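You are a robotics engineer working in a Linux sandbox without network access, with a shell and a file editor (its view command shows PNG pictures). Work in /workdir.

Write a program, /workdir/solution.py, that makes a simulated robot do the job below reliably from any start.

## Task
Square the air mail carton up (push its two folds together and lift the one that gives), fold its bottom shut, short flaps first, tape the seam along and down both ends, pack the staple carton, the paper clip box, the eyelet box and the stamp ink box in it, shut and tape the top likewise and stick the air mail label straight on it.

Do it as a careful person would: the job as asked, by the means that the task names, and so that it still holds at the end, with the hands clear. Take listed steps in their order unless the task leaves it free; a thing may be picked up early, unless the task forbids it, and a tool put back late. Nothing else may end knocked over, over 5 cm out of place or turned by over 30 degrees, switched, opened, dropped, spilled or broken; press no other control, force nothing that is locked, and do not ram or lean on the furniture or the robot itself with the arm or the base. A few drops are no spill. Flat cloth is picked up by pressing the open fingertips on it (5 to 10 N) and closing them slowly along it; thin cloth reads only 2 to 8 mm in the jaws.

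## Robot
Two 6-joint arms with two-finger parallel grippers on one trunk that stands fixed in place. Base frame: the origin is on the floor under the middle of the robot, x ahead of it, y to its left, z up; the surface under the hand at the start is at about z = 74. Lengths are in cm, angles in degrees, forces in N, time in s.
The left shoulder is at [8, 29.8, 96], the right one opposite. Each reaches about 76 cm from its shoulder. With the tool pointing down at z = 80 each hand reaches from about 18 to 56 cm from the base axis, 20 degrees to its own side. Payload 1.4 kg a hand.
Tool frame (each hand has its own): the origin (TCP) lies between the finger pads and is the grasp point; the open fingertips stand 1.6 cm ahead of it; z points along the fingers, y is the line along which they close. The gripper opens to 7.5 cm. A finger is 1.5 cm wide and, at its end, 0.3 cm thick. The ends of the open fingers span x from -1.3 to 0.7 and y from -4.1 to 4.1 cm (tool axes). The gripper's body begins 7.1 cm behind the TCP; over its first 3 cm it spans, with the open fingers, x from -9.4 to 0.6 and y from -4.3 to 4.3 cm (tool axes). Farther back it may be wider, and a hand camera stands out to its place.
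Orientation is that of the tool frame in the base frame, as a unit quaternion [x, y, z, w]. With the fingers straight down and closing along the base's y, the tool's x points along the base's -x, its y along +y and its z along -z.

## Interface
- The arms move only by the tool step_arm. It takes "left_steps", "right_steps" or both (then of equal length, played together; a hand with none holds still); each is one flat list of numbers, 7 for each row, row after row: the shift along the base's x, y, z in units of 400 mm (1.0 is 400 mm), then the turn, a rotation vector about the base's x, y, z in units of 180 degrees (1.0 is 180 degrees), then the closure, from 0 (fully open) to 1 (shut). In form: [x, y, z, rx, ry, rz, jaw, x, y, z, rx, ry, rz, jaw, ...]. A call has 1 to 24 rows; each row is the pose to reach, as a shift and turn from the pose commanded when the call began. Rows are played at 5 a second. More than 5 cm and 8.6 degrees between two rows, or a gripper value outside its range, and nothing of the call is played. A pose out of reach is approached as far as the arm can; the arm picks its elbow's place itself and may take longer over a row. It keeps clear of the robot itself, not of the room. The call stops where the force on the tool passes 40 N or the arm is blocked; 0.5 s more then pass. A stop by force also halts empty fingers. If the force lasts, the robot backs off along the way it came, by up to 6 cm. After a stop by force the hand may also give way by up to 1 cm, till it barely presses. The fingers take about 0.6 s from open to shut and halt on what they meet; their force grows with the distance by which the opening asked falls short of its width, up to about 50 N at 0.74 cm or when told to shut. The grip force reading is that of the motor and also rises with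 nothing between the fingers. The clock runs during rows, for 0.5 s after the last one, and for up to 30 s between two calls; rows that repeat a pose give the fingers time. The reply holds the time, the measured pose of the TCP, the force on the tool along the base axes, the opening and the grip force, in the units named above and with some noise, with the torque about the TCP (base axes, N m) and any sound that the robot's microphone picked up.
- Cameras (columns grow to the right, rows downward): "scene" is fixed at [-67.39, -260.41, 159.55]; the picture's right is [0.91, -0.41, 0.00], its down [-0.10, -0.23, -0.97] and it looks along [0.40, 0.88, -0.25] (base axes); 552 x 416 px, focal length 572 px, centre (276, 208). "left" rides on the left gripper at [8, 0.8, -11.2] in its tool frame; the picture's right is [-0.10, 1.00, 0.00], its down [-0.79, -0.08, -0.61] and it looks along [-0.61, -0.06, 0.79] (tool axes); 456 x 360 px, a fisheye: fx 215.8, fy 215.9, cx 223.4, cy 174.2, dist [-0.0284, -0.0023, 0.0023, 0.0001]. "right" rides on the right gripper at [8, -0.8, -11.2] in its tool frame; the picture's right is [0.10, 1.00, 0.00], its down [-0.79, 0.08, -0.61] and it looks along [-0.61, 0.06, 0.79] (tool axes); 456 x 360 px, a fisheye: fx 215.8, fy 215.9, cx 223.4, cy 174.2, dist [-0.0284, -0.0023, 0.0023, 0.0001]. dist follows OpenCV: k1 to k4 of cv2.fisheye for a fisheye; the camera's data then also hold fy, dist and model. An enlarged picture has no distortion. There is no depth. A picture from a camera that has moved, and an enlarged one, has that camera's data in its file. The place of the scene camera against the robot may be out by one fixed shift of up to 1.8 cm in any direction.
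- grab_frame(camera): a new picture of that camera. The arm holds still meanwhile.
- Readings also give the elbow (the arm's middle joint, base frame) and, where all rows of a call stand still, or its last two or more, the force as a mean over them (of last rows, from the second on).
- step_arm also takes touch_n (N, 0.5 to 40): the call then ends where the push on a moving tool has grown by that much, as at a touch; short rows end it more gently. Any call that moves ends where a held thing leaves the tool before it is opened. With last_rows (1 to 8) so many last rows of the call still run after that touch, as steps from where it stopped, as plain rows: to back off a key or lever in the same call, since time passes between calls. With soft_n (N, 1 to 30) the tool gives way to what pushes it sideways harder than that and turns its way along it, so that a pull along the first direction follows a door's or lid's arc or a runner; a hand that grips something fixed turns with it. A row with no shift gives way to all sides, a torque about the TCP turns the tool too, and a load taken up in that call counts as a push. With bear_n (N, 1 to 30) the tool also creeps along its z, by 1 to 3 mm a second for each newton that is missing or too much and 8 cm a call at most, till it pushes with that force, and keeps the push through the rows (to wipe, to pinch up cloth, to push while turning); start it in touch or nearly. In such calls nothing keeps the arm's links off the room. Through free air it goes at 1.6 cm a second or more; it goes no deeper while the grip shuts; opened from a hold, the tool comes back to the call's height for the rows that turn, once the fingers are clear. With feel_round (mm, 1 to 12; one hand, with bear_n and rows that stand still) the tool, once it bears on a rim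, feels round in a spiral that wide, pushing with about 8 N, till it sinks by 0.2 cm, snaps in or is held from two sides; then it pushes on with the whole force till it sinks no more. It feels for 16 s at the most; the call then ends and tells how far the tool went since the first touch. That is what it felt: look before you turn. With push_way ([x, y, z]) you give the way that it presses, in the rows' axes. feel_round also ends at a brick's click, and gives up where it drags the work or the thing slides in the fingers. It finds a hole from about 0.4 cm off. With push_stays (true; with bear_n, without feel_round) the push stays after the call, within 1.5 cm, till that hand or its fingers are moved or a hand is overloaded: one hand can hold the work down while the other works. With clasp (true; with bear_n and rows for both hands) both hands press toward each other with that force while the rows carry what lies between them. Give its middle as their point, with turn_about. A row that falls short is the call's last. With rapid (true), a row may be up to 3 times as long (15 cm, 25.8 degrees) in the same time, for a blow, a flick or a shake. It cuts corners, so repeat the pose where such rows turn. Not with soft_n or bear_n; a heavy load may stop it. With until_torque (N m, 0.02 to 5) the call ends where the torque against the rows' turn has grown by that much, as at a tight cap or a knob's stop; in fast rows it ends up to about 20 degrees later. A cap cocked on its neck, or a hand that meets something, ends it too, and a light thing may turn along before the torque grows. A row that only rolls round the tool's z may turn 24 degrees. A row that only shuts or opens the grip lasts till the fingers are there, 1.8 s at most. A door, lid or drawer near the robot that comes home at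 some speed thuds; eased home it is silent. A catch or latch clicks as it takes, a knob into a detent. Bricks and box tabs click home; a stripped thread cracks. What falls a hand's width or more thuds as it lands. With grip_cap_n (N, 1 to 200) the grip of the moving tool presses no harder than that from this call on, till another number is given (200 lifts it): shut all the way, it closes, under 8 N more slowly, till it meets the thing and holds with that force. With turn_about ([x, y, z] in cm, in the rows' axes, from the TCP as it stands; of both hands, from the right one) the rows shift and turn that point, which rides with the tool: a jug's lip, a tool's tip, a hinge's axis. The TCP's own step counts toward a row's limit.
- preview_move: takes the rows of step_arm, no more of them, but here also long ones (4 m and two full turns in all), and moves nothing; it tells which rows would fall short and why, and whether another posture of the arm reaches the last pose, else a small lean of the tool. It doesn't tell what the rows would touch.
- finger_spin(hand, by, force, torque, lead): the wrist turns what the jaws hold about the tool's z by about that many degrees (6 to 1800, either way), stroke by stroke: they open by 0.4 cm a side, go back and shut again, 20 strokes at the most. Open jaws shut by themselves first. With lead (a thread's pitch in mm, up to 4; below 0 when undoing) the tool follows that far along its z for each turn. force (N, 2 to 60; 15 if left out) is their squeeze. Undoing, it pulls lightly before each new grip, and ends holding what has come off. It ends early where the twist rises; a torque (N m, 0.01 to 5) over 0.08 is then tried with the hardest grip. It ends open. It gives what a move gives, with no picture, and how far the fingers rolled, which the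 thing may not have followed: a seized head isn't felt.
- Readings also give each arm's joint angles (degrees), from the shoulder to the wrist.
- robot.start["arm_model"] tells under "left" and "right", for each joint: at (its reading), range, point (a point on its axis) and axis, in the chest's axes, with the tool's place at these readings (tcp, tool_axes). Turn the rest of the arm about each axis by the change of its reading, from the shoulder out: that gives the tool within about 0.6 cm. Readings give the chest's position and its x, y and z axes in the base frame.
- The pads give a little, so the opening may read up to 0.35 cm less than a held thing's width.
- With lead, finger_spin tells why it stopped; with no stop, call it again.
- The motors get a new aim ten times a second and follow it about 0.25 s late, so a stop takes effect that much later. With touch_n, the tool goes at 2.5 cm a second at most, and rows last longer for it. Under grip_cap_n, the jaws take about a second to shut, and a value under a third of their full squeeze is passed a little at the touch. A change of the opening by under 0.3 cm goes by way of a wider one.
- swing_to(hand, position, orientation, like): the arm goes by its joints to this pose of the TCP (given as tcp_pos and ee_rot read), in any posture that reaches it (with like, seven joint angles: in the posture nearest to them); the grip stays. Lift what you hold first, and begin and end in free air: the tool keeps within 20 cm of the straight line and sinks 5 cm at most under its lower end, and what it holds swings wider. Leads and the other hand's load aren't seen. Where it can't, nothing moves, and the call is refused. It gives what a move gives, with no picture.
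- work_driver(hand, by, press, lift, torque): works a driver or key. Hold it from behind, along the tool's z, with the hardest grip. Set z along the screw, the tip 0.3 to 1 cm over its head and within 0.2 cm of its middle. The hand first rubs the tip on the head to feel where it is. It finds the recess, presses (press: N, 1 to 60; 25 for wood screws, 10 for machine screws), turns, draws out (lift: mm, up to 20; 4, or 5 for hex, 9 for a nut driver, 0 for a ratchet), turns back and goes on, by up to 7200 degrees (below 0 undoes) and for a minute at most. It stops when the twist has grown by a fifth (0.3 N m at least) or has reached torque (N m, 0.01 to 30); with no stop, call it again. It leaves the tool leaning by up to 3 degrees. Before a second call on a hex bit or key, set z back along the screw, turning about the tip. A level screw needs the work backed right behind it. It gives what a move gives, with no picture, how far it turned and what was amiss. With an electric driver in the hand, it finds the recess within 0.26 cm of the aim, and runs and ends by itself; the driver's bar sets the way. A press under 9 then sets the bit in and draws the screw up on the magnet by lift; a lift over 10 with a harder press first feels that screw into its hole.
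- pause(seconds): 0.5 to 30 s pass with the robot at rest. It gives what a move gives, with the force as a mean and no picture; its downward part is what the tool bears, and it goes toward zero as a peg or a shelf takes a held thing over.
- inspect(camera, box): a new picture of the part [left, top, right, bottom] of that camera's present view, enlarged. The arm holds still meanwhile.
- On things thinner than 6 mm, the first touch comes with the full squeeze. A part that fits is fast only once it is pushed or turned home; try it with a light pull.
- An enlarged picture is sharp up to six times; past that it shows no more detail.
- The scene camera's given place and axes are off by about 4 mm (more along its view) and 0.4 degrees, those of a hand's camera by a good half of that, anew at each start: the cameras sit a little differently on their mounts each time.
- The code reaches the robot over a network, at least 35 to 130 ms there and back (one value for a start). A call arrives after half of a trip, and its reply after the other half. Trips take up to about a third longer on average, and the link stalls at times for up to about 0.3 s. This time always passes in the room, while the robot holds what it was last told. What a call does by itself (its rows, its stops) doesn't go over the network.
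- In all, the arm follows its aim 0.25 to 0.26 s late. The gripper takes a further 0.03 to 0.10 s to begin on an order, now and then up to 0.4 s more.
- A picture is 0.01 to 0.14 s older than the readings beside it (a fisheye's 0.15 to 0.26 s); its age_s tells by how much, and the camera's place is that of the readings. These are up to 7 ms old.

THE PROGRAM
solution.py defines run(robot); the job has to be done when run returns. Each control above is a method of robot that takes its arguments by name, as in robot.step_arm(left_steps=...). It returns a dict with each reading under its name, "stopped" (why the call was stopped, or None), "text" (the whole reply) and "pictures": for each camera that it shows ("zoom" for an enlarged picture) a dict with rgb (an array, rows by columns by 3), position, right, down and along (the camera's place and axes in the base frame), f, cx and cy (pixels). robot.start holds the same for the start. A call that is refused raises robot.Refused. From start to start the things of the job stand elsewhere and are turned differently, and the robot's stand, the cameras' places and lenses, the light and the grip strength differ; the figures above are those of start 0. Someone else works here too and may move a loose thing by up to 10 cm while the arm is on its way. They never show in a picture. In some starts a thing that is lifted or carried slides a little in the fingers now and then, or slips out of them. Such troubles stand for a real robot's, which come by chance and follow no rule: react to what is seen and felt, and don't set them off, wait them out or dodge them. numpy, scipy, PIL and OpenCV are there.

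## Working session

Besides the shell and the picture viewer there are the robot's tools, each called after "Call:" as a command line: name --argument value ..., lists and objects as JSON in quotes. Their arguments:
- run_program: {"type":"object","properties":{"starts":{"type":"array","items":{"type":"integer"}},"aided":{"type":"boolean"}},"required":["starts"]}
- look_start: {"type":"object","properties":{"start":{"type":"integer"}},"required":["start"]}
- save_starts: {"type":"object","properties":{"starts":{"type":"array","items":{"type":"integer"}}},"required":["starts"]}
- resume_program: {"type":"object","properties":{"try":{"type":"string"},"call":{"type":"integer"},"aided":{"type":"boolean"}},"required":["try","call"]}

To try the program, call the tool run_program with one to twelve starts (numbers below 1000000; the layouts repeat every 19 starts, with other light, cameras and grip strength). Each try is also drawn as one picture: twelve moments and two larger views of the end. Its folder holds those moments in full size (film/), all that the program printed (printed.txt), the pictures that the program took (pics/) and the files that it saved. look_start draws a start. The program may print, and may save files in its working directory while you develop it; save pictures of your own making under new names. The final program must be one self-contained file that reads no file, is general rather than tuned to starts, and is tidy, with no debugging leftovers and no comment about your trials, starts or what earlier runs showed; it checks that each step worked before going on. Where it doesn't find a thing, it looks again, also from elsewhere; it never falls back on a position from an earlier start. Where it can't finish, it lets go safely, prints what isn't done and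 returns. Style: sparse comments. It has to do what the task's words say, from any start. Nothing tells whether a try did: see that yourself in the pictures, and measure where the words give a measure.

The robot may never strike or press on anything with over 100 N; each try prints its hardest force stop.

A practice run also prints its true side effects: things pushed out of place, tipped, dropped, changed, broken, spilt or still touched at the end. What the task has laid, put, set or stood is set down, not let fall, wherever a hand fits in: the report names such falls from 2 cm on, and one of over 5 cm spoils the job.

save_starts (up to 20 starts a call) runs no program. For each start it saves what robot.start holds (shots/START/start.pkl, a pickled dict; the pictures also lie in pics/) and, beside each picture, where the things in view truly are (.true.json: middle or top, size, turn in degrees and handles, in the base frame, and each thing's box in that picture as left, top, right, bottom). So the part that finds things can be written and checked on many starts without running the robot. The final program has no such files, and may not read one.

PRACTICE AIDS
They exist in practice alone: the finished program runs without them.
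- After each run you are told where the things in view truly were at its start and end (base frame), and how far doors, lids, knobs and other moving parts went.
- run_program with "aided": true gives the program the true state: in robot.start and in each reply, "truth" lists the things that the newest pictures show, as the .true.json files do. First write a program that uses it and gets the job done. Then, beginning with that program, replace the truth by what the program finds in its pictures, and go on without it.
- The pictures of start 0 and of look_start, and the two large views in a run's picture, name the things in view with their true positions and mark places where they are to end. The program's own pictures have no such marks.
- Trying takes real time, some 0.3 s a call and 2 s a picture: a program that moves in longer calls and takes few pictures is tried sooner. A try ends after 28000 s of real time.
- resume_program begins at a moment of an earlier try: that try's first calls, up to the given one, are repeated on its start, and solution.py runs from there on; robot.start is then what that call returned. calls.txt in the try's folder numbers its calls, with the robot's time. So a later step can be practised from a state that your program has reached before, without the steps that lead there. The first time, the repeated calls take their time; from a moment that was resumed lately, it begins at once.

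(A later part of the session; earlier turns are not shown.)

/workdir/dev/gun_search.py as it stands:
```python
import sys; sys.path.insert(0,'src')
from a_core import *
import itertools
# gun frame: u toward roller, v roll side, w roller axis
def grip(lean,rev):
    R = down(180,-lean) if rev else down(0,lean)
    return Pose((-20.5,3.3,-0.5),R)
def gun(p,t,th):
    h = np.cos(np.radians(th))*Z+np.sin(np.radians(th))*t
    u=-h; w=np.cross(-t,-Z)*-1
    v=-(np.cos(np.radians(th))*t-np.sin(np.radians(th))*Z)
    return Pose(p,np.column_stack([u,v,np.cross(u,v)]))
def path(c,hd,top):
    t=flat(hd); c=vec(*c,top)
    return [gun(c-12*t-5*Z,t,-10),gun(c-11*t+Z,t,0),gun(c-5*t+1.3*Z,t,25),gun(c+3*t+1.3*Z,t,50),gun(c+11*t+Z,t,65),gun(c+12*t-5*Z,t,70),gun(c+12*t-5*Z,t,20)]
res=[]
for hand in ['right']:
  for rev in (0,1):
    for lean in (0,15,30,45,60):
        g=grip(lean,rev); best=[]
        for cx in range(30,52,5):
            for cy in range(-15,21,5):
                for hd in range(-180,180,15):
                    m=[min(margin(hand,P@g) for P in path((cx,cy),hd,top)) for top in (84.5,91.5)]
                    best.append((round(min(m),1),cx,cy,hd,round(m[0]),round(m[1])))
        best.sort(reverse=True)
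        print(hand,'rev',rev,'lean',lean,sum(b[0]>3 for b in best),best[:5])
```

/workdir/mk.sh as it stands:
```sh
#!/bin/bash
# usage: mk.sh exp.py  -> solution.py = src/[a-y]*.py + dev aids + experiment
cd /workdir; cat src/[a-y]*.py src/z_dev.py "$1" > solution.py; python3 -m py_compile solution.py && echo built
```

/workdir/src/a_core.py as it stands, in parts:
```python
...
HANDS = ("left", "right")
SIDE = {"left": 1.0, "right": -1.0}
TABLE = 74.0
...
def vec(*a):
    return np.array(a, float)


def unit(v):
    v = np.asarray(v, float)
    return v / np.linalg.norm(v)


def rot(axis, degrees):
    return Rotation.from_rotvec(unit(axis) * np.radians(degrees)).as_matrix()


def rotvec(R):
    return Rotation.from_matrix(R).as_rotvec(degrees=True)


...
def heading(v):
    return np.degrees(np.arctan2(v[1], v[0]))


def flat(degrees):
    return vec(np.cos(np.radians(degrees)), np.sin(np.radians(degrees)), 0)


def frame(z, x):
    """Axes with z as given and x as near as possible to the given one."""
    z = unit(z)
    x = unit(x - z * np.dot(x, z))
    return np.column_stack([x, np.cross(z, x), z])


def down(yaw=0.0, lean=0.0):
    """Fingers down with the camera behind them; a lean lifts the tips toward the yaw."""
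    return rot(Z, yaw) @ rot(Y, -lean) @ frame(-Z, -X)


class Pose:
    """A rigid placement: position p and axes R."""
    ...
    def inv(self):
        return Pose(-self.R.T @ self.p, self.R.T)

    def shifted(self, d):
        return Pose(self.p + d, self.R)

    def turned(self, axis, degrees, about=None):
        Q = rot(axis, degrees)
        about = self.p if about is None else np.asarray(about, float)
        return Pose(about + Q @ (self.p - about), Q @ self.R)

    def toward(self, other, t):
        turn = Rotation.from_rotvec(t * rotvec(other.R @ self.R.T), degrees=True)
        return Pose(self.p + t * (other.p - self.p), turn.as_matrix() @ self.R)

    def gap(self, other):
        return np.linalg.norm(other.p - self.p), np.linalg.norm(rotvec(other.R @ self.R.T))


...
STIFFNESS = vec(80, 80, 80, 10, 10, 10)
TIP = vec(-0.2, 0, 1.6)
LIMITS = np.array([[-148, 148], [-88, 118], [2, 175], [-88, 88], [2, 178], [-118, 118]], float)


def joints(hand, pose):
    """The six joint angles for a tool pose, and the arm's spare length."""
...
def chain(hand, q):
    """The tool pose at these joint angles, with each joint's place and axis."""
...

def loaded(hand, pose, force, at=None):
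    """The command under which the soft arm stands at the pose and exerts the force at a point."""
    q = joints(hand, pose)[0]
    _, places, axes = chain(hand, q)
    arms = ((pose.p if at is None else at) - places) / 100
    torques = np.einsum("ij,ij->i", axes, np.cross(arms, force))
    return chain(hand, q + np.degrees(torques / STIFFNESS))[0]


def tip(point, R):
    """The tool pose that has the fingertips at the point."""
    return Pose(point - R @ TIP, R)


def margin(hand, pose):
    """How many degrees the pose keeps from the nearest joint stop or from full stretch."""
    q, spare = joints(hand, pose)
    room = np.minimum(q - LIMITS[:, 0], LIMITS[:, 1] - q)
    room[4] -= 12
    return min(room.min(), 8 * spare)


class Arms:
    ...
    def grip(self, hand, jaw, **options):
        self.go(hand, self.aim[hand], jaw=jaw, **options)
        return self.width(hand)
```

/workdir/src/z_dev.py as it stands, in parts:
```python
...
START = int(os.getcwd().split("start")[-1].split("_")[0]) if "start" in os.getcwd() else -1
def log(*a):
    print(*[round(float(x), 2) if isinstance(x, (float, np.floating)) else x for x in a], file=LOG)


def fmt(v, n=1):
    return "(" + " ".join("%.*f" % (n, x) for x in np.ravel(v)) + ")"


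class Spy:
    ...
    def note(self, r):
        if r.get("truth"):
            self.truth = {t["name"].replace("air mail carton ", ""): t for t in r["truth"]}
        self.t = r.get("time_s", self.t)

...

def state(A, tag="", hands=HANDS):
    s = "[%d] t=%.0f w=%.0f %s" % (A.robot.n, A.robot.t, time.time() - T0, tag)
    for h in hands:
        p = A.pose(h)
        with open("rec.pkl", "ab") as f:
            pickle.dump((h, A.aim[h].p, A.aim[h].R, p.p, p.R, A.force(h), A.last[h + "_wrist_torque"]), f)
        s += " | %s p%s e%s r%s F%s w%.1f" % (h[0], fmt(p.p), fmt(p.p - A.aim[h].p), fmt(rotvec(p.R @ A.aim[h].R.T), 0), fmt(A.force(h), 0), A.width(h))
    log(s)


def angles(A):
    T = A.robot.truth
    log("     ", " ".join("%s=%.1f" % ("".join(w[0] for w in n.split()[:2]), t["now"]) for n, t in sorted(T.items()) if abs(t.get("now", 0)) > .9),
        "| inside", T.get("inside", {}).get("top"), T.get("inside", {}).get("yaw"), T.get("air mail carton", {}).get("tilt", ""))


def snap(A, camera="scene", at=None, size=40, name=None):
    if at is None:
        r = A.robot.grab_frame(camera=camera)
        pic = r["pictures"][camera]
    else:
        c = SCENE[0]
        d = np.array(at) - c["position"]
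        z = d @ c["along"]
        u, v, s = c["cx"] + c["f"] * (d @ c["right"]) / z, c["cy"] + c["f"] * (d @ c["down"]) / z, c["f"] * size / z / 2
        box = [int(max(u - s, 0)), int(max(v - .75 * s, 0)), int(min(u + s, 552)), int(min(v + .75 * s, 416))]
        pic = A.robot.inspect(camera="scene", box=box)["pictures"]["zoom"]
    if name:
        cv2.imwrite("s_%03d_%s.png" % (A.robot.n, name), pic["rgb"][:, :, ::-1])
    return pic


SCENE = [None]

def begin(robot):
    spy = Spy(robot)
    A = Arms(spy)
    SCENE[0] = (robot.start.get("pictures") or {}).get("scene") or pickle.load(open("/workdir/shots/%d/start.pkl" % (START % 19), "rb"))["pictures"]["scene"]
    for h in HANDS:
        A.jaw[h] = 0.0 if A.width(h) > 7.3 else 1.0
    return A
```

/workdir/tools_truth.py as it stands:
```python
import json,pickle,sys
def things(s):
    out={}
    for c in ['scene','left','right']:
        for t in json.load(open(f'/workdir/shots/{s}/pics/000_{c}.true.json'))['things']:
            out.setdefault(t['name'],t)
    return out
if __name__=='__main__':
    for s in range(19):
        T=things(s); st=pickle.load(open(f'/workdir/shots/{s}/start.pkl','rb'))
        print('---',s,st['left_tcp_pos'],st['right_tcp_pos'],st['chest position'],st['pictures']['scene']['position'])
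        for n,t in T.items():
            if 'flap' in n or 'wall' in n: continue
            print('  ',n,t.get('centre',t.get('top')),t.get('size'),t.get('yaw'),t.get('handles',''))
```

View /workdir/pics/m.png

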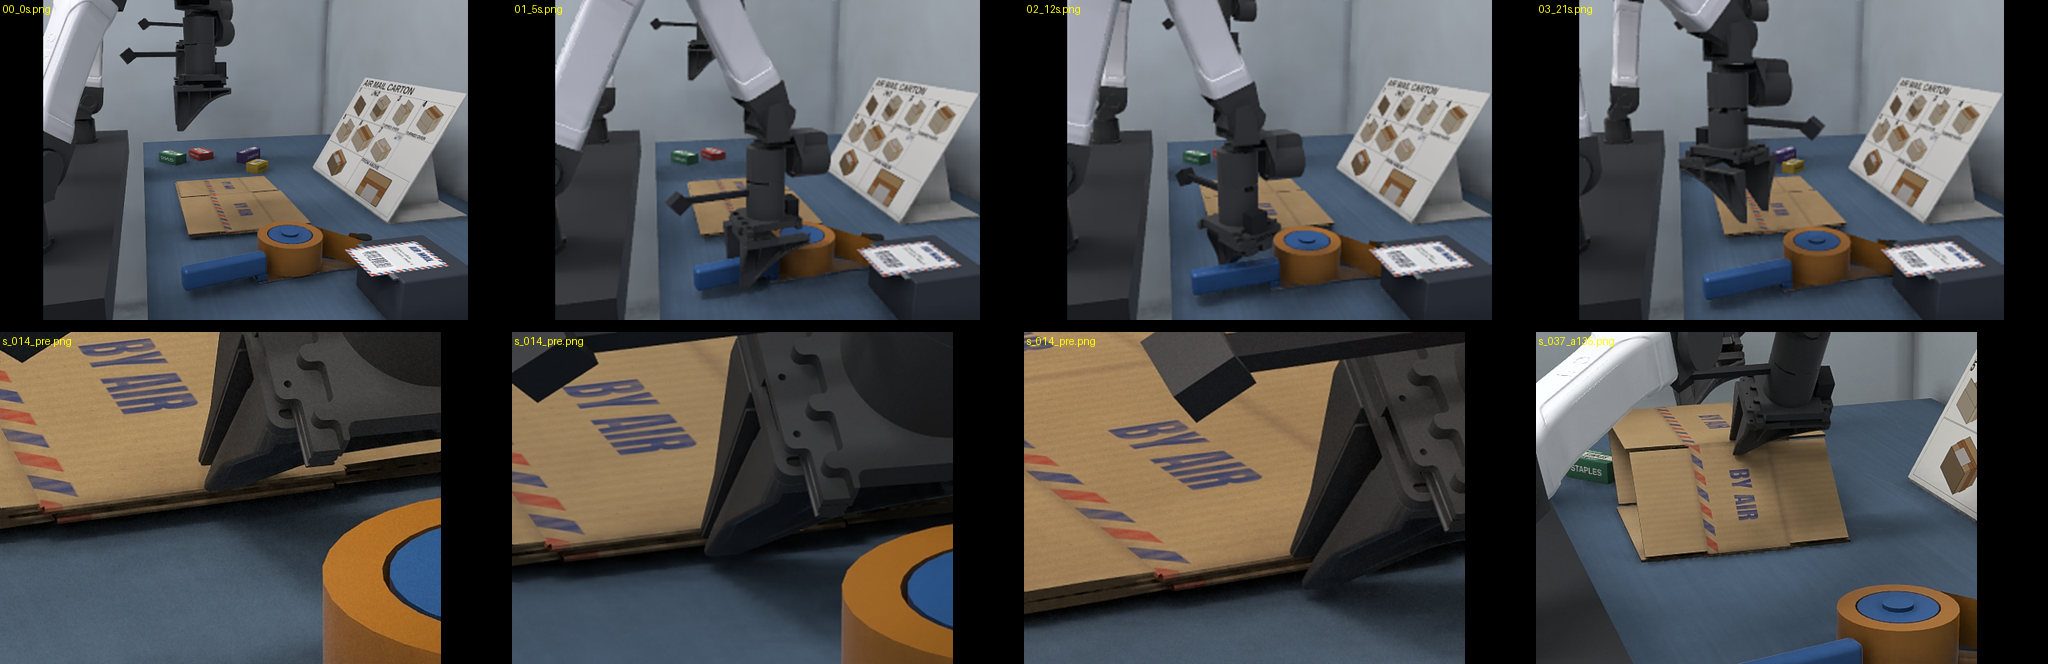

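```bash
cd /workdir
cat > dev/clasp_search.py <<'E'
import sys; sys.path.insert(0,'src')
from a_core import *
CLOUD=np.array([[.5,0,1.6],[-1,0,1.6],[-9.4,4.3,-7.1],[-9.4,-4.3,-7.1],[.6,4.3,-7.1],[.6,-4.3,-7.1],[-9.4,4.3,-10],[-9.4,-4.3,-10],
 [10.3,1.6,-12],[10.3,-1.6,-12],[8.5,1.6,-10],[8.5,-1.6,-10],[-1,0,-17],[-8,0,-17],[-4.4,4,-17],[-4.4,-4,-17]])
def hands(c,hd,p,s,roll,half=10.9):
    out={}
    for h in HANDS:
        sd=SIDE[h]
        R=rot(Z,hd)@rot(Y,p)@rot(Z,-sd*s)@frame(X,-Z)@rot(Z,sd*roll)
        out[h]=tip(c+sd*half*flat(hd+90),R)
    return out
def score(c,hd,p,s,roll):
    m=99
    for h,P in hands(c,hd,p,s,roll).items():
        m=min(m,margin(h,P))
        pts=P@CLOUD[2:]
        q=joints(h,P)[0]; pl=chain(h,q)[1]
        m=min(m,5*(pts[:,2].min()-76),5*(pl[3:,2].min()-80),5*(((pts-c)@flat(hd+90)*SIDE[h]).min()-11.4))
        for k in list(pl[3:5])+list(pts):
            m=min(m,5*max(k[0]-16,k[2]-93))
    return m
res=[]
for xc in (38,42,46):
 for yc in (0,5,10):
  for hd in (0,15):
   for s in (35,45,55,65):
    for roll in (0,-45,45,90,-90):
     best=(-99,)
     for p0 in range(0,60,10):
        m=min(score(vec(xc,yc,z),hd,p0+dp,s,roll) for z,dp in ((81,0),(86,0),(90,45),(87,90),(79,90)))
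        best=max(best,(round(m,1),xc,yc,hd,s,roll,p0))
     res.append(best)
res.sort(reverse=True)
for r in res[:25]: print(*r)
E
python3 dev/clasp_search.py; cat >> dev/gun_search.py <<'E'
E
python3 - <<'E'
import sys; sys.path.insert(0,'/workdir/src')
exec(open('/workdir/dev/gun_search.py').read().split('res=[]')[0])
for lean in (0,10):
  g=grip(lean,1)
  for cx,cy in ((38,0),(42,0),(46,0),(42,5),(46,5),(42,10)):
    print(lean,cx,cy,[(hd,round(min(min(margin('right',P@g) for P in path((cx,cy),hd,top)) for top in (84.5,91.5)))) for hd in range(90,151,10)])
E
```

```text
6.3 46 0 0 45 -45 20
5.9 38 0 0 55 90 40
5.4 46 5 0 45 -45 20
4.8 38 0 0 35 0 30
4.4 42 10 0 45 -45 20
4.2 46 0 0 45 -90 20
3.8 46 5 0 45 -90 20
3.8 42 0 0 55 90 30
3.7 42 0 0 45 -45 30
3.7 38 5 0 45 -45 30
3.7 38 0 0 45 -45 30
3.5 46 10 0 45 -90 20
3.3 38 5 0 35 0 30
3.2 38 10 0 45 -45 30
2.7 42 5 0 45 -90 30
2.7 42 0 0 45 -90 30
1.7 42 5 0 45 -45 30
1.5 38 0 0 45 -90 30
1.4 42 5 0 55 90 30
0.9 46 5 0 35 -45 20
0.9 46 0 0 35 -45 20
0.9 42 10 0 35 -45 20
0.9 42 0 0 35 -45 30
0.9 38 10 0 35 -45 30
0.9 38 5 0 35 -45 30
0 38 0 [(90, -43), (100, -8), (110, 11), (120, 17), (130, 21), (140, 10), (150, -1)]
0 42 0 [(90, -52), (100, -14), (110, 15), (120, 21), (130, 21), (140, 10), (150, -2)]
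0 46 0 [(90, -62), (100, -22), (110, 19), (120, 26), (130, 21), (140, 10), (150, -2)]
0 42 5 [(90, -90), (100, -53), (110, -12), (120, 21), (130, 28), (140, 19), (150, 7)]
0 46 5 [(90, -99), (100, -61), (110, -18), (120, 25), (130, 31), (140, 19), (150, 7)]
0 42 10 [(90, -128), (100, -92), (110, -52), (120, -8), (130, 28), (140, 28), (150, 16)]
10 38 0 [(90, -79), (100, -34), (110, 2), (120, 7), (130, 13), (140, 19), (150, 12)]
10 42 0 [(90, -80), (100, -39), (110, 4), (120, 11), (130, 18), (140, 22), (150, 10)]
10 46 0 [(90, -87), (100, -46), (110, -2), (120, 16), (130, 22), (140, 22), (150, 10)]
10 42 5 [(90, -120), (100, -78), (110, -36), (120, 10), (130, 17), (140, 24), (150, 19)]
10 46 5 [(90, -126), (100, -84), (110, -41), (120, 6), (130, 22), (140, 29), (150, 18)]
10 42 10 [(90, -160), (100, -117), (110, -75), (120, -30), (130, 17), (140, 25), (150, 27)]
```

```bash
cd /workdir && python3 - <<'E'
exec(open('/workdir/dev/clasp_search.py').read().split('res=[]')[0])
for span in (75,):
 for hd in (0,15,25,35):
  res=[]
  for yc in (-3,3):
   for s in (35,45,55):
    for roll in (0,-25,-45,-70,45,90):
     for p0 in range(20,60,10):
        a=[(min(score(vec(xc,yc,z),hd,p0,s,roll) for z in (81,86)),xc) for xc in range(34,50,3)]
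        b=[(min(score(vec(xc,yc,z),hd,p0+span,s,roll) for z in (79,88)),xc) for xc in range(34,50,3)]
        same=max((min(u[0],v[0]),u[1]) for u,v in zip(a,b))
        res.append((round(same[0],1),'x',same[1],'free',round(min(max(a)[0],max(b)[0]),1),max(a)[1],max(b)[1],'y',yc,'s',s,'roll',roll,'p0',p0))
  res.sort(reverse=True)
  print('span',span,'hd',hd)
  for r in res[:4]: print('   ',*r)
E
```

```text
span 75 hd 0
    9.7 x 46 free 9.7 49 46 y 3 s 45 roll -25 p0 30
    9.7 x 46 free 9.7 49 46 y -3 s 45 roll -25 p0 30
    9.7 x 40 free 9.7 49 40 y 3 s 45 roll 0 p0 40
    9.7 x 40 free 9.7 49 40 y -3 s 45 roll 0 p0 40
span 75 hd 15
    5.0 x 37 free 5.1 49 37 y -3 s 35 roll -25 p0 30
    4.0 x 37 free 4.8 37 34 y -3 s 35 roll 0 p0 30
    0.9 x 37 free 4.8 49 37 y 3 s 35 roll 0 p0 30
    0.9 x 37 free 0.9 49 37 y -3 s 35 roll -45 p0 30
span 75 hd 25
    -4.1 x 37 free -0.9 49 37 y -3 s 35 roll -25 p0 20
    -6.5 x 37 free -6.5 37 37 y -3 s 35 roll -70 p0 30
    -6.9 x 40 free -6.9 49 37 y -3 s 35 roll 0 p0 20
    -8.0 x 40 free 0.9 49 37 y -3 s 35 roll -45 p0 20
span 75 hd 35
    -15.2 x 40 free -15.2 49 37 y -3 s 35 roll 90 p0 20
    -16.1 x 37 free -0.5 49 34 y -3 s 35 roll -45 p0 20
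    -16.1 x 37 free -1.4 49 34 y -3 s 35 roll -25 p0 20
    -16.6 x 37 free -16.6 49 37 y -3 s 35 roll 45 p0 20
```

```bash
cd /workdir && python3 - <<'E'
s=open('src/a_core.py').read()
a=s.index('def loaded(')
new='''def loaded(hand, pose, forces):
    """The command under which the soft arm stands at the pose and exerts these (force, tool point) pairs."""
    q = joints(hand, pose)[0]
    _, places, axes = chain(hand, q)
    torques = sum(np.einsum("ij,ij->i", axes, np.cross((pose @ at - places) / 100, force)) for force, at in forces)
    return chain(hand, q + np.degrees(torques / STIFFNESS))[0]


def tip(point, R):
    """The tool pose that has the fingertips at the point."""
    return Pose(point - R @ TIP, R)


def margin(hand, pose):
    """How many degrees the pose keeps from the nearest joint stop or from full stretch."""
    q, spare = joints(hand, pose)
    room = np.minimum(q - LIMITS[:, 0], LIMITS[:, 1] - q)
    room[4] -= 8
    return min(room.min(), 8 * spare)


def clearance(hand, pose):
    """How far the hand's body and wrist keep from the table and from the robot's own beam."""
    points = np.vstack([pose @ BODY, chain(hand, joints(hand, pose)[0])[1][3:5] - 4 * Z - 3 * X])
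    return min(points[:, 2].min() - TABLE, np.maximum(points[:, 0] - 13, points[:, 2] - 90).min())


class Arms:
    """Moves both arms. A waypoint is a pose, or a pose and the force that the hand is to exert there."""

    def __init__(self, robot):
        self.robot = robot
        self.last = robot.start
        self.want = {h: self.pose(h) for h in HANDS}
        self.told = dict(self.want)
        self.push = {h: np.zeros(3) for h in HANDS}
        self.point = {h: TIP for h in HANDS}
        self.load = {h: (np.zeros(3), TIP) for h in HANDS}
        self.opening = {h: OPEN for h in HANDS}

    def pose(self, hand):
        return Pose(self.last[hand + "_tcp_pos"], Rotation.from_quat(self.last[hand + "_ee_rot"]).as_matrix())

    def tip(self, hand):
        return self.pose(hand) @ TIP

    def force(self, hand):
        return np.array(self.last.get(hand + "_mean force", self.last[hand + "_force"]))

    def width(self, hand):
        return self.last[hand + "_gripper_width"]

    def wait(self, seconds=0.5):
        self.last = self.robot.pause(seconds=seconds)

    def move(self, left=None, right=None, speed=20.0, spin=40.0, opening=None, hold=0, **options):
        """Go through one waypoint or a list of them a hand; returns why that was cut short, or None."""
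        paths = {h: p if isinstance(p, list) else [p] for h, p in zip(HANDS, (left, right)) if p is not None}
        legs = max(len(p) for p in paths.values())
        for h, p in paths.items():
            p = [w if isinstance(w, tuple) else (w, np.zeros(3)) for w in p]
            paths[h] = [(self.want[h], self.push[h])] + p + p[-1:] * (legs - len(p))
            asked = opening.get(h) if isinstance(opening, dict) else opening
            self.opening[h] = self.opening[h] if asked is None else asked

        def lasts(a, b):
            far, turn = a[0].gap(b[0])
            return max(far / speed, turn / spin, np.linalg.norm(b[1] - a[1]) / (3 * speed), 1e-6)

        ends = np.cumsum([0] + [max(lasts(p[i], p[i + 1]) for p in paths.values()) for i in range(legs)])
        marks = [0.0]
        for end in ends[1:]:
            if end - marks[-1] > 0.12 or end == ends[-1]:
                marks += list(np.linspace(marks[-1], end, max(int(np.ceil((end - marks[-1]) * 5 - 1e-6)), 1) + 1)[1:])
        rows, before = [], self.told
        for t in marks[1:] + marks[-1:] * hold:
            i = int(np.clip(np.searchsorted(ends, t - 1e-9) - 1, 0, legs - 1))
            share = min((t - ends[i]) / (ends[i + 1] - ends[i]), 1.0)
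            row = {}
            for h, p in paths.items():
                push = p[i][1] + share * (p[i + 1][1] - p[i][1])
                row[h] = loaded(h, p[i][0].toward(p[i + 1][0], share), [(push, self.point[h]), self.load[h]])
            parts = max(int(max(np.divide(before[h].gap(row[h]), (4.9, 8.5)))) + 1 for h in row)
            rows += [{h: before[h].toward(row[h], (k + 1) / parts) for h in row} for k in range(parts)]
            before = row
        why = self._play(rows, options)
        for h, p in paths.items():
            self.want[h], self.push[h] = (self.pose(h), np.zeros(3)) if why else p[-1]
        return why

    def _play(self, rows, options):
        size = -(-len(rows) // -(-len(rows) // 24))
        for first in range(0, len(rows), size):
            part = {h: [row[h] for row in rows[first:first + size]] for h in rows[0]}
            steps = {h + "_steps": [float(v) for pose in poses for v in
                                    (*(pose.p - self.told[h].p) / 40, *rotvec(pose.R @ self.told[h].R.T) / 180,
                                     1 - self.opening[h] / OPEN)] for h, poses in part.items()}
            self.last = self.robot.step_arm(**steps, **options)
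            short = [h for h in part if any(k.startswith(h + " hand out of reach") for k in self.last)]
            why = self.last["stopped"] or ("out of reach" if short else None)
            for h, poses in part.items():
                if h in short or "the measured one" in (why or ""):
                    self.told[h] = self.pose(h)
                elif why:
                    way = [a.toward(b, t) for a, b in zip([self.told[h]] + poses, poses) for t in np.linspace(0, 1, 21)]
                    self.told[h] = min(way, key=lambda p: np.dot(p.gap(self.pose(h)), (1.0, 0.2)))
                else:
                    self.told[h] = poses[-1]
            if why:
                return why
        return None

    def go(self, hand, path, **options):
        return self.move(**{hand: path}, **options)

    def shift(self, hand, by, **options):
        return self.go(hand, self.want[hand].shifted(by), **options)

    def grip(self, hand, opening, **options):
        self.go(hand, (self.want[hand], self.push[hand]), opening=opening, **options)
        return self.width(hand)
'''
s=s[:a]+new
s=s.replace('TIP = vec(-0.2, 0, 1.6)\n','''TIP = vec(-0.2, 0, 1.6)
OPEN = 7.5
BODY = np.array([[x, y * side, z] for side in (-1, 1) for x, y, z in (
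    (-9.4, 4.3, -7.1), (0.6, 4.3, -7.1), (-9.4, 4.3, -10), (8.5, 1.6, -10), (10.3, 1.6, -12), (-4.4, 4, -17))])
''')
open('src/a_core.py','w').write(s)

s=open('src/z_dev.py').read()
a=s.index('def state('); b=s.index('def angles(')
s=s[:a]+'''def state(A, tag="", hands=HANDS):
    s = "[%d] %s" % (A.robot.n, tag)
    for h in hands:
        p = A.pose(h)
        e, r = p.p - A.want[h].p, rotvec(p.R @ A.want[h].R.T)
        s += " | %s %s e%s%s F%s w%.1f" % (h[0], fmt(A.tip(h)), fmt(e), " r" + fmt(r, 0) if np.abs(r).max() > 2.5 else "", fmt(A.force(h), 0), A.width(h))
    log(s + "  " + angles(A))


def angles(A):
    T = A.robot.truth
    skip = ("back wall", "right wall")
    return " ".join("%s=%.0f" % ("".join(w[0] for w in n.split()[:2]), t["now"]) for n, t in sorted(T.items()) if abs(t.get("now", 0)) > 2.5 and n not in skip)


'''+s[s.index('def snap('):s.index('def begin(')]+'''def begin(robot):
    spy = Spy(robot)
    A = Arms(spy)
    SCENE[0] = (robot.start.get("pictures") or {}).get("scene") or pickle.load(open("/workdir/shots/%d/start.pkl" % (START % 19), "rb"))["pictures"]["scene"]
    return A


def true_carton(A):
    """Frame: x along the length, y across, z from the bottom to the top."""
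    T = A.robot.truth
    c = {n: vec(*t["centre"]) for n, t in T.items() if "wall" in n and "centre" in t}
    z = vec(*T["left wall"]["axis"]) * -1
    x = vec(*T["back top flap"]["axis"]) if "back top flap" in T else c["left wall"] - c["right wall"]
    return Pose((c["left wall"] + c["right wall"]) / 2, frame(z, x))


def true_gun(A):
    t = A.robot.truth["blue tape gun"]
    R = rot(Z, t["yaw"])
    return Pose(vec(*t["centre"]) + R @ vec(14.1, -5.0, 0), R)


def checkpoint(A, name, **extra):
    d = {k: getattr(A, k) for k in ("want", "told", "push", "point", "load", "opening")}
    pickle.dump(pack((d, A.robot.n, A.robot.truth, SCENE[0], extra)), open("cp_%s.pkl" % name, "wb"))
    log("CHECKPOINT", name, "call", A.robot.n, "t=%.0f" % A.robot.t)


def pack(o):
    if isinstance(o, Pose): return ("__pose__", o.p, o.R)
    if isinstance(o, dict): return {k: pack(v) for k, v in o.items()}
    if isinstance(o, (list, tuple)): return type(o)(pack(v) for v in o)
    return o


def unpack(o):
    if isinstance(o, tuple) and len(o) == 3 and isinstance(o[0], str) and o[0] == "__pose__": return Pose(o[1], o[2])
    if isinstance(o, dict): return {k: unpack(v) for k, v in o.items()}
    if isinstance(o, (list, tuple)): return type(o)(unpack(v) for v in o)
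    return o


def restore(A, path):
    d, n, truth, SCENE[0], extra = unpack(pickle.load(open(path, "rb")))
    for k, v in d.items(): setattr(A, k, v)
    A.robot.n, A.robot.truth = n, {**truth, **A.robot.truth}
    return extra
'''
s=s.replace('''self.truth = {t["name"].replace("air mail carton ", ""): t for t in r["truth"]}''','''self.truth.update({t["name"].replace("air mail carton ", ""): t for t in r["truth"]})''')
open('src/z_dev.py','w').write(s)
E
cat > lg.sh <<'E'
#!/bin/bash
for d in "$@"; do echo "== $d"; sed 's/ w0.0//g' $d/log.txt | cut -c1-${W:-200}; done
E
cat > dev/e7.py <<'E'
LENGTH, WIDTH, CARD, FLAP = 21.0, 14.0, 0.38, 7.0

def square(A, mid, g=.4, rest=6):
    """mid: middle of the flat carton, folds along y"""
    R = {"left": rot(X, -40) @ down(), "right": rot(X, 40) @ down()}
    def at(h, y, z): return tip(vec(mid[0], mid[1] + SIDE[h] * y, z), R[h])
    def both(f, **o): return A.move(**{h: f(h) for h in HANDS}, **o)
    def here(h): return Pose(A.pose(h).p * vec(0, 1, 1) + A.want[h].p * X, R[h])
    both(lambda h: at(h, 20.5, 82), opening={"left": 0, "right": g})
    both(lambda h: (at(h, 20.5, 74.3), -4 * Z), speed=7, hold=1); state(A, "table")
    z = {h: A.tip(h)[2] for h in HANDS}
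    both(lambda h: (at(h, 16.0, z[h]), vec(0, -SIDE[h] * 1.5, -3.5)), speed=4, hold=1); state(A, "slid")
    both(lambda h: (here(h), vec(0, -SIDE[h] * 7, -4)), speed=4, hold=1); state(A, "held")
    left, right = here("left"), here("right")
    A.move(left=(left, vec(0, -9, -7)), right=(right, vec(0, 10, -1)), speed=4, hold=1); state(A, "pre")
    left, right = here("left"), here("right")
    fold = left @ TIP * vec(1, 1, 0) + 74.4 * Z
    span = np.linalg.norm(A.tip("left") - A.tip("right"))
    def corner(a): return fold - LENGTH * Y + 14.2 * vec(0, -np.cos(np.radians(a)), np.sin(np.radians(a)))
    def push(a, force, off, way=None):
        return Pose(corner(a) + off, R["right"]), force * unit(fold - corner(a) if way is None else way)
    off = right.p - corner(2)
    A.move(left=[(left, vec(0, -10, -7))], right=[push(a, f, off) for a, f in ((8, 13), (16, 15), (26, 15), (36, 14))], speed=4, hold=1)
    for force in (19, 23, 27, 0):
        shrunk = span - np.linalg.norm(A.tip("left") - A.tip("right")); state(A, "shrunk %.1f" % shrunk)
        if shrunk > 1.3 or not force: break
        A.move(left=(left, vec(0, -.7 * force, -9)), right=push(36, force, off), speed=4, hold=2)
    if A.robot.truth["left wall"]["now"] < 12: return False
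    off = -R["right"][:, 2] * 1.2
    A.move(left=(left, vec(0, -6, -6)), right=push(45, 10, off), speed=4, opening={"right": 2.0}, hold=1); state(A, "fork")
    A.move(left=[(left, vec(0, -5, -5))], right=[push(a, 7, off) for a in (55, 65, 75, 85)] + [push(90, 11, off, vec(0, .45, -1))], speed=7); state(A, "90")
    A.go("left", [left.shifted(vec(0, 4, 1.5)), tip(fold + vec(0, 13, 10), rot(X, -25) @ down(0, 15))]); state(A, "left off")
    A.go("right", [push(a, 10, off, vec(0, .35, -1)) for a in np.linspace(95, 135, 6)], speed=6, hold=1); state(A, "135", ["right"])
    A.wait(rest)
    A.go("right", [push(a, 0, off) for a in np.linspace(130, 75, 6)], speed=8)
    A.shift("right", -R["right"][:, 2] * 3); state(A, "free", ["right"])
    return True

def clasp_poses(mid, hd, pitch, swing=45):
    return {h: tip(mid + SIDE[h] * 11.0 * flat(hd + 90), rot(Z, hd) @ rot(Y, pitch) @ rot(Z, -SIDE[h] * swing) @ frame(X, -Z)) for h in HANDS}

def clasp_way(A, keys, force, **o):
    return A.move(**{h: [(clasp_poses(*k)[h], -SIDE[h] * force * flat(k[1] + 90)) for k in keys] for h in HANDS}, **o)

def quarter(A, mid, hd, goal, tag, force=6, p0=36, span=80):
    P = clasp_poses(mid, hd, p0)
    out = {h: SIDE[h] * flat(hd + 90) for h in HANDS}
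    log(tag, [round(margin(h, P[h])) for h in HANDS], [round(clearance(h, P[h]), 1) for h in HANDS])
    A.move(**{h: [P[h].shifted(5 * out[h] + 6 * Z), P[h].shifted(3 * out[h])] for h in HANDS}, opening=0)
    clasp_way(A, [(mid, hd, p0)], force, speed=4, hold=1); state(A, "clasped")
    top = 89.8
    keys = [(mid + (goal - mid) * vec(1, 1, 0) * t + (top - mid[2]) * min(2.2 * t + .15, 1) * Z, hd * (1 - t), p0 + span * t) for t in np.linspace(0, 1, 9)]
    log([round(min(margin(h, clasp_poses(*k)[h]) for h in HANDS)) for k in keys])
    clasp_way(A, keys, force, speed=8, spin=25, hold=1); state(A, "turned"); snap(A, at=goal, size=50, name=tag + "turned")
    C = true_carton(A); log(C.p, C.R[:, 2], C.R[:, 0])
    clasp_way(A, [(goal - .5 * Z, 0, p0 + span)], force, speed=4, hold=1); state(A, "set")
    P = clasp_poses(goal, 0, p0 + span)
    A.move(**{h: [P[h], P[h].shifted(SIDE[h] * 4 * Y)] for h in HANDS}, speed=5); snap(A, at=goal, size=50, name=tag + "set")
    C = true_carton(A); log(C.p, C.R[:, 2], C.R[:, 0])
    return C

def carton_exp(A, k):
    A.move(left=tip(vec(36,36,88), down()), right=tip(vec(40,-9.5,88), down()), opening=0)
    A.go("right", (tip(vec(40,-9.5,74.3), down()), -2*Z), speed=8)
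    A.go("right", (tip(vec(40,-2.5,74.3), down()), -2*Z), speed=5); snap(A, at=(40,13,80), size=50)
    A.shift("right", 6*Z - Y)
    y0 = A.robot.truth["inside"]["top"][1] - 7
    if not square(A, vec(40, y0, 74), [.4, .25, .55][k], [3, 8, 15][k]): return
    snap(A, at=(40,18,80), size=50, name="squared"); C = true_carton(A); log(C.p, C.R[:, 2], C.R[:, 0], angles(A))
    checkpoint(A, "squared")
    quarter(A, C.p, heading(C.R[:, 0]) - 90, vec(40, 3, 86.1), "q1")
    checkpoint(A, "stood")

def gun_at(p, hd, th):
    t = flat(hd)
    u = -(np.cos(np.radians(th)) * Z + np.sin(np.radians(th)) * t)
    v = -(np.cos(np.radians(th)) * t - np.sin(np.radians(th)) * Z)
    return Pose(p, np.column_stack([u, v, np.cross(u, v)]))

def gun_exp(A, k):
    snap(A, "right")
    A.robot.truth.setdefault("blue tape gun", {"centre": [39.9, -21.6, 76.9], "yaw": 10.0})
    G = true_gun(A)
    fwd, rev = Pose((-23, 3.3, -.7), down(0)), Pose((-19.3, 3.3, -.7), down(180))
    com = vec(-12, 4.5, 0)
    def gun(): 
        t = A.robot.truth["blue tape gun"]; return t["centre"], t["yaw"], t["tilt"]
    A.go("right", (G @ fwd).shifted(9*Z), opening=5.5)
    A.go("right", G @ fwd, speed=8, hold=1)
    A.grip("right", 0); state(A, "gripped", ["right"])
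    A.load["right"] = (4.5 * Z, fwd.inv() @ com)
    A.shift("right", 12*Z, speed=8, hold=2); state(A, "lifted", ["right"]); snap(A, at=G.p - 12*X, size=40); log(gun())
    H = Pose((28,-21,76.2), down(-60))
    A.go("right", H.shifted(12*Z), spin=30); state(A, "turned", ["right"]); A.go("right", H, speed=7, hold=1)
    A.load["right"] = (0 * Z, TIP); A.go("right", H, hold=1); state(A, "down", ["right"])
    A.grip("right", 5.5); A.shift("right", 12*Z); snap(A); log(gun())
    G = true_gun(A)
    if margin("right", G @ rev) < 0: return
    a = A.want["right"]
    A.go("right", [a.turned(Z, 60), a.turned(Z, 120), (G @ rev).shifted(9*Z)], spin=42)
    A.go("right", G @ rev, speed=8, hold=1); A.grip("right", 0); state(A, "gripped", ["right"]); snap(A); log(gun())
    A.load["right"] = (4.5 * Z, rev.inv() @ com); A.point["right"] = rev.inv().p
    A.shift("right", 14*Z, speed=8, hold=2); state(A, "lifted", ["right"]); snap(A, at=G.p, size=50, name="lift2"); log(gun())
    if A.width("right") < 1: return
    hd = 140; t = flat(hd); th = [0, 0, 30][k]
    S = vec(47, -3, 76.5)
    A.go("right", [gun_at(S + 9*Z - 6*X, hd, th) @ rev, gun_at(S + 3*Z, hd, th) @ rev], speed=12, spin=30, hold=1); state(A, "over", ["right"])
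    snap(A, at=S + 10*Z, size=50, name="over"); log(gun())
    A.go("left", tip(vec(33,23,82), down(-45, 20)), opening=0); A.go("left", (tip(vec(33,23,75.1), down(-45, 20)), -15*Z), speed=5)
    checkpoint(A, "over")
    N = [2, 6, 4][k]
    A.go("right", (gun_at(S, hd, th) @ rev, -N*Z), speed=3, hold=2); state(A, "press", ["right"])
    c = S + 6*t + 2*Z
    snap(A, at=c, size=24, name="press")
    r = S
    for i in range(3):
        r = r + 4*t; A.go("right", (gun_at(r, hd, th) @ rev, -N*Z), speed=4, hold=2); state(A, "run", ["right"])
    snap(A, at=c, size=24, name="run"); log([n for n in A.robot.truth if "tape" in n])
    if k == 0:
        for i in range(3):
            r = r + 3*Z; A.go("right", gun_at(r, hd, th) @ rev, speed=4, hold=2); state(A, "up", ["right"])
        snap(A, at=c + 4*t + 3*Z, size=24, name="up")
    if k == 2:
        r = r + 4*Z + 3*t; A.go("right", gun_at(r, hd, th) @ rev, speed=4, hold=2); state(A, "up", ["right"])
    for a in (-20, -38, -52, -66) if k else (-30, -60, -80):
        if k == 1 and a < -40: r = r + 2*Z + 1.5*t
        if k == 2 and a < -40: r = r + 1*Z + 1.5*t
        A.go("right", gun_at(r, hd, a) @ rev, speed=8, spin=20, hold=2); state(A, "th%d" % a, ["right"])
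        snap(A, at=c + 6*t + 3*Z, size=30, name="th%d" % -a)
    A.shift("right", 6*Z + 3*t, speed=6, hold=2); state(A, "away", ["right"]); snap(A, at=c + 4*t + 3*Z, size=40, name="away")

def run(robot):
    A = begin(robot)
    k = START // 19
    if k < 3: carton_exp(A, k)
    else: gun_exp(A, k - 3)
E
./mk.sh dev/e7.py; cat > dev/fake.py <<'E'
"""Dry run of solution.py against a perfect-tracking fake robot (catches coding errors)."""
import sys,os,pickle,json,runpy,numpy as np
from scipy.spatial.transform import Rotation as Ro
sys.path.insert(0,'/workdir')
from tools_truth import things
S=int(sys.argv[1]); d='/tmp/fake_start%d'%S; os.makedirs(d,exist_ok=True); os.chdir(d); open('log.txt','w')
class R:
    class Refused(Exception): pass
    def __init__(s):
        s.start=pickle.load(open('/workdir/shots/%d/start.pkl'%(S%19),'rb')); s.truth=list(things(S%19).values())
        for t in s.truth:
            if t['name'].endswith('left wall'): t['now']=90
        s.start['truth']=s.truth; s.s=dict(s.start); s.s['text']=''; s.s['stopped']=None
    def step_arm(s,**k):
        n=0
        for h in('left','right'):
            if h+'_steps' in k:
                r=np.array(k[h+'_steps']).reshape(-1,7); n=len(r); assert n<=24
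                s.s[h+'_tcp_pos']=list(np.array(s.s[h+'_tcp_pos'])+40*r[-1,:3]); s.s[h+'_ee_rot']=list((Ro.from_rotvec(r[-1,3:6]*np.pi)*Ro.from_quat(s.s[h+'_ee_rot'])).as_quat())
                s.s[h+'_gripper_width']=max(7.5*(1-r[-1,6]),2.2)
        s.s['time_s']+=n/5+.6
        return dict(s.s)
    def pause(s,seconds): s.s['time_s']+=seconds; return dict(s.s)
    def grab_frame(s,camera): return dict(s.s)
    def inspect(s,camera,box): return dict(s.s,pictures={'zoom':s.start['pictures']['scene']})
runpy.run_path('/workdir/solution.py')['run'](R())
print(open('log.txt').read()[-int(sys.argv[2]):] if len(sys.argv)>2 else 'ok')
E
python3 dev/fake.py 4 && grep -A0 -E '^(q1|\[[0-9-]+,)' /tmp/fake_start4/log.txt; python3 dev/fake.py 61 300
```

```text
built
ok
q1 [26, 16] [np.float64(-2.9), np.float64(-2.9)]
--
[21, 31, 33, 34, 35, 35, 28, 17, 5]Traceback (most recent call last):
  File "/workdir/dev/fake.py", line 26, in <module>
    runpy.run_path('/workdir/solution.py')['run'](R())
    ~~~~~~~~~~~~~~~~~~~~~~~~~~~~~~~~~~~~~~~~~~~~~^^^^^
  File "/workdir/solution.py", line 515, in run
    else: gun_exp(A, k - 3)
          ~~~~~~~^^^^^^^^^^
  File "/workdir/solution.py", line 471, in gun_exp
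    A.shift("right", 12*Z, speed=8, hold=2); state(A, "lifted", ["right"]); snap(A, at=G.p - 12*X, size=40); log(gun())
                                                                                                                 ~~~^^
  File "/workdir/solution.py", line 466, in gun
    t = A.robot.truth["blue tape gun"]; return t["centre"], t["yaw"], t["tilt"]
                                                                      ~^^^^^^^^
KeyError: 'tilt'
```

```bash
cd /workdir && sed -i 's/t\["tilt"\]/t.get("tilt")/' dev/e7.py && ./mk.sh dev/e7.py && python3 dev/fake.py 80
```

```text
built
ok
```

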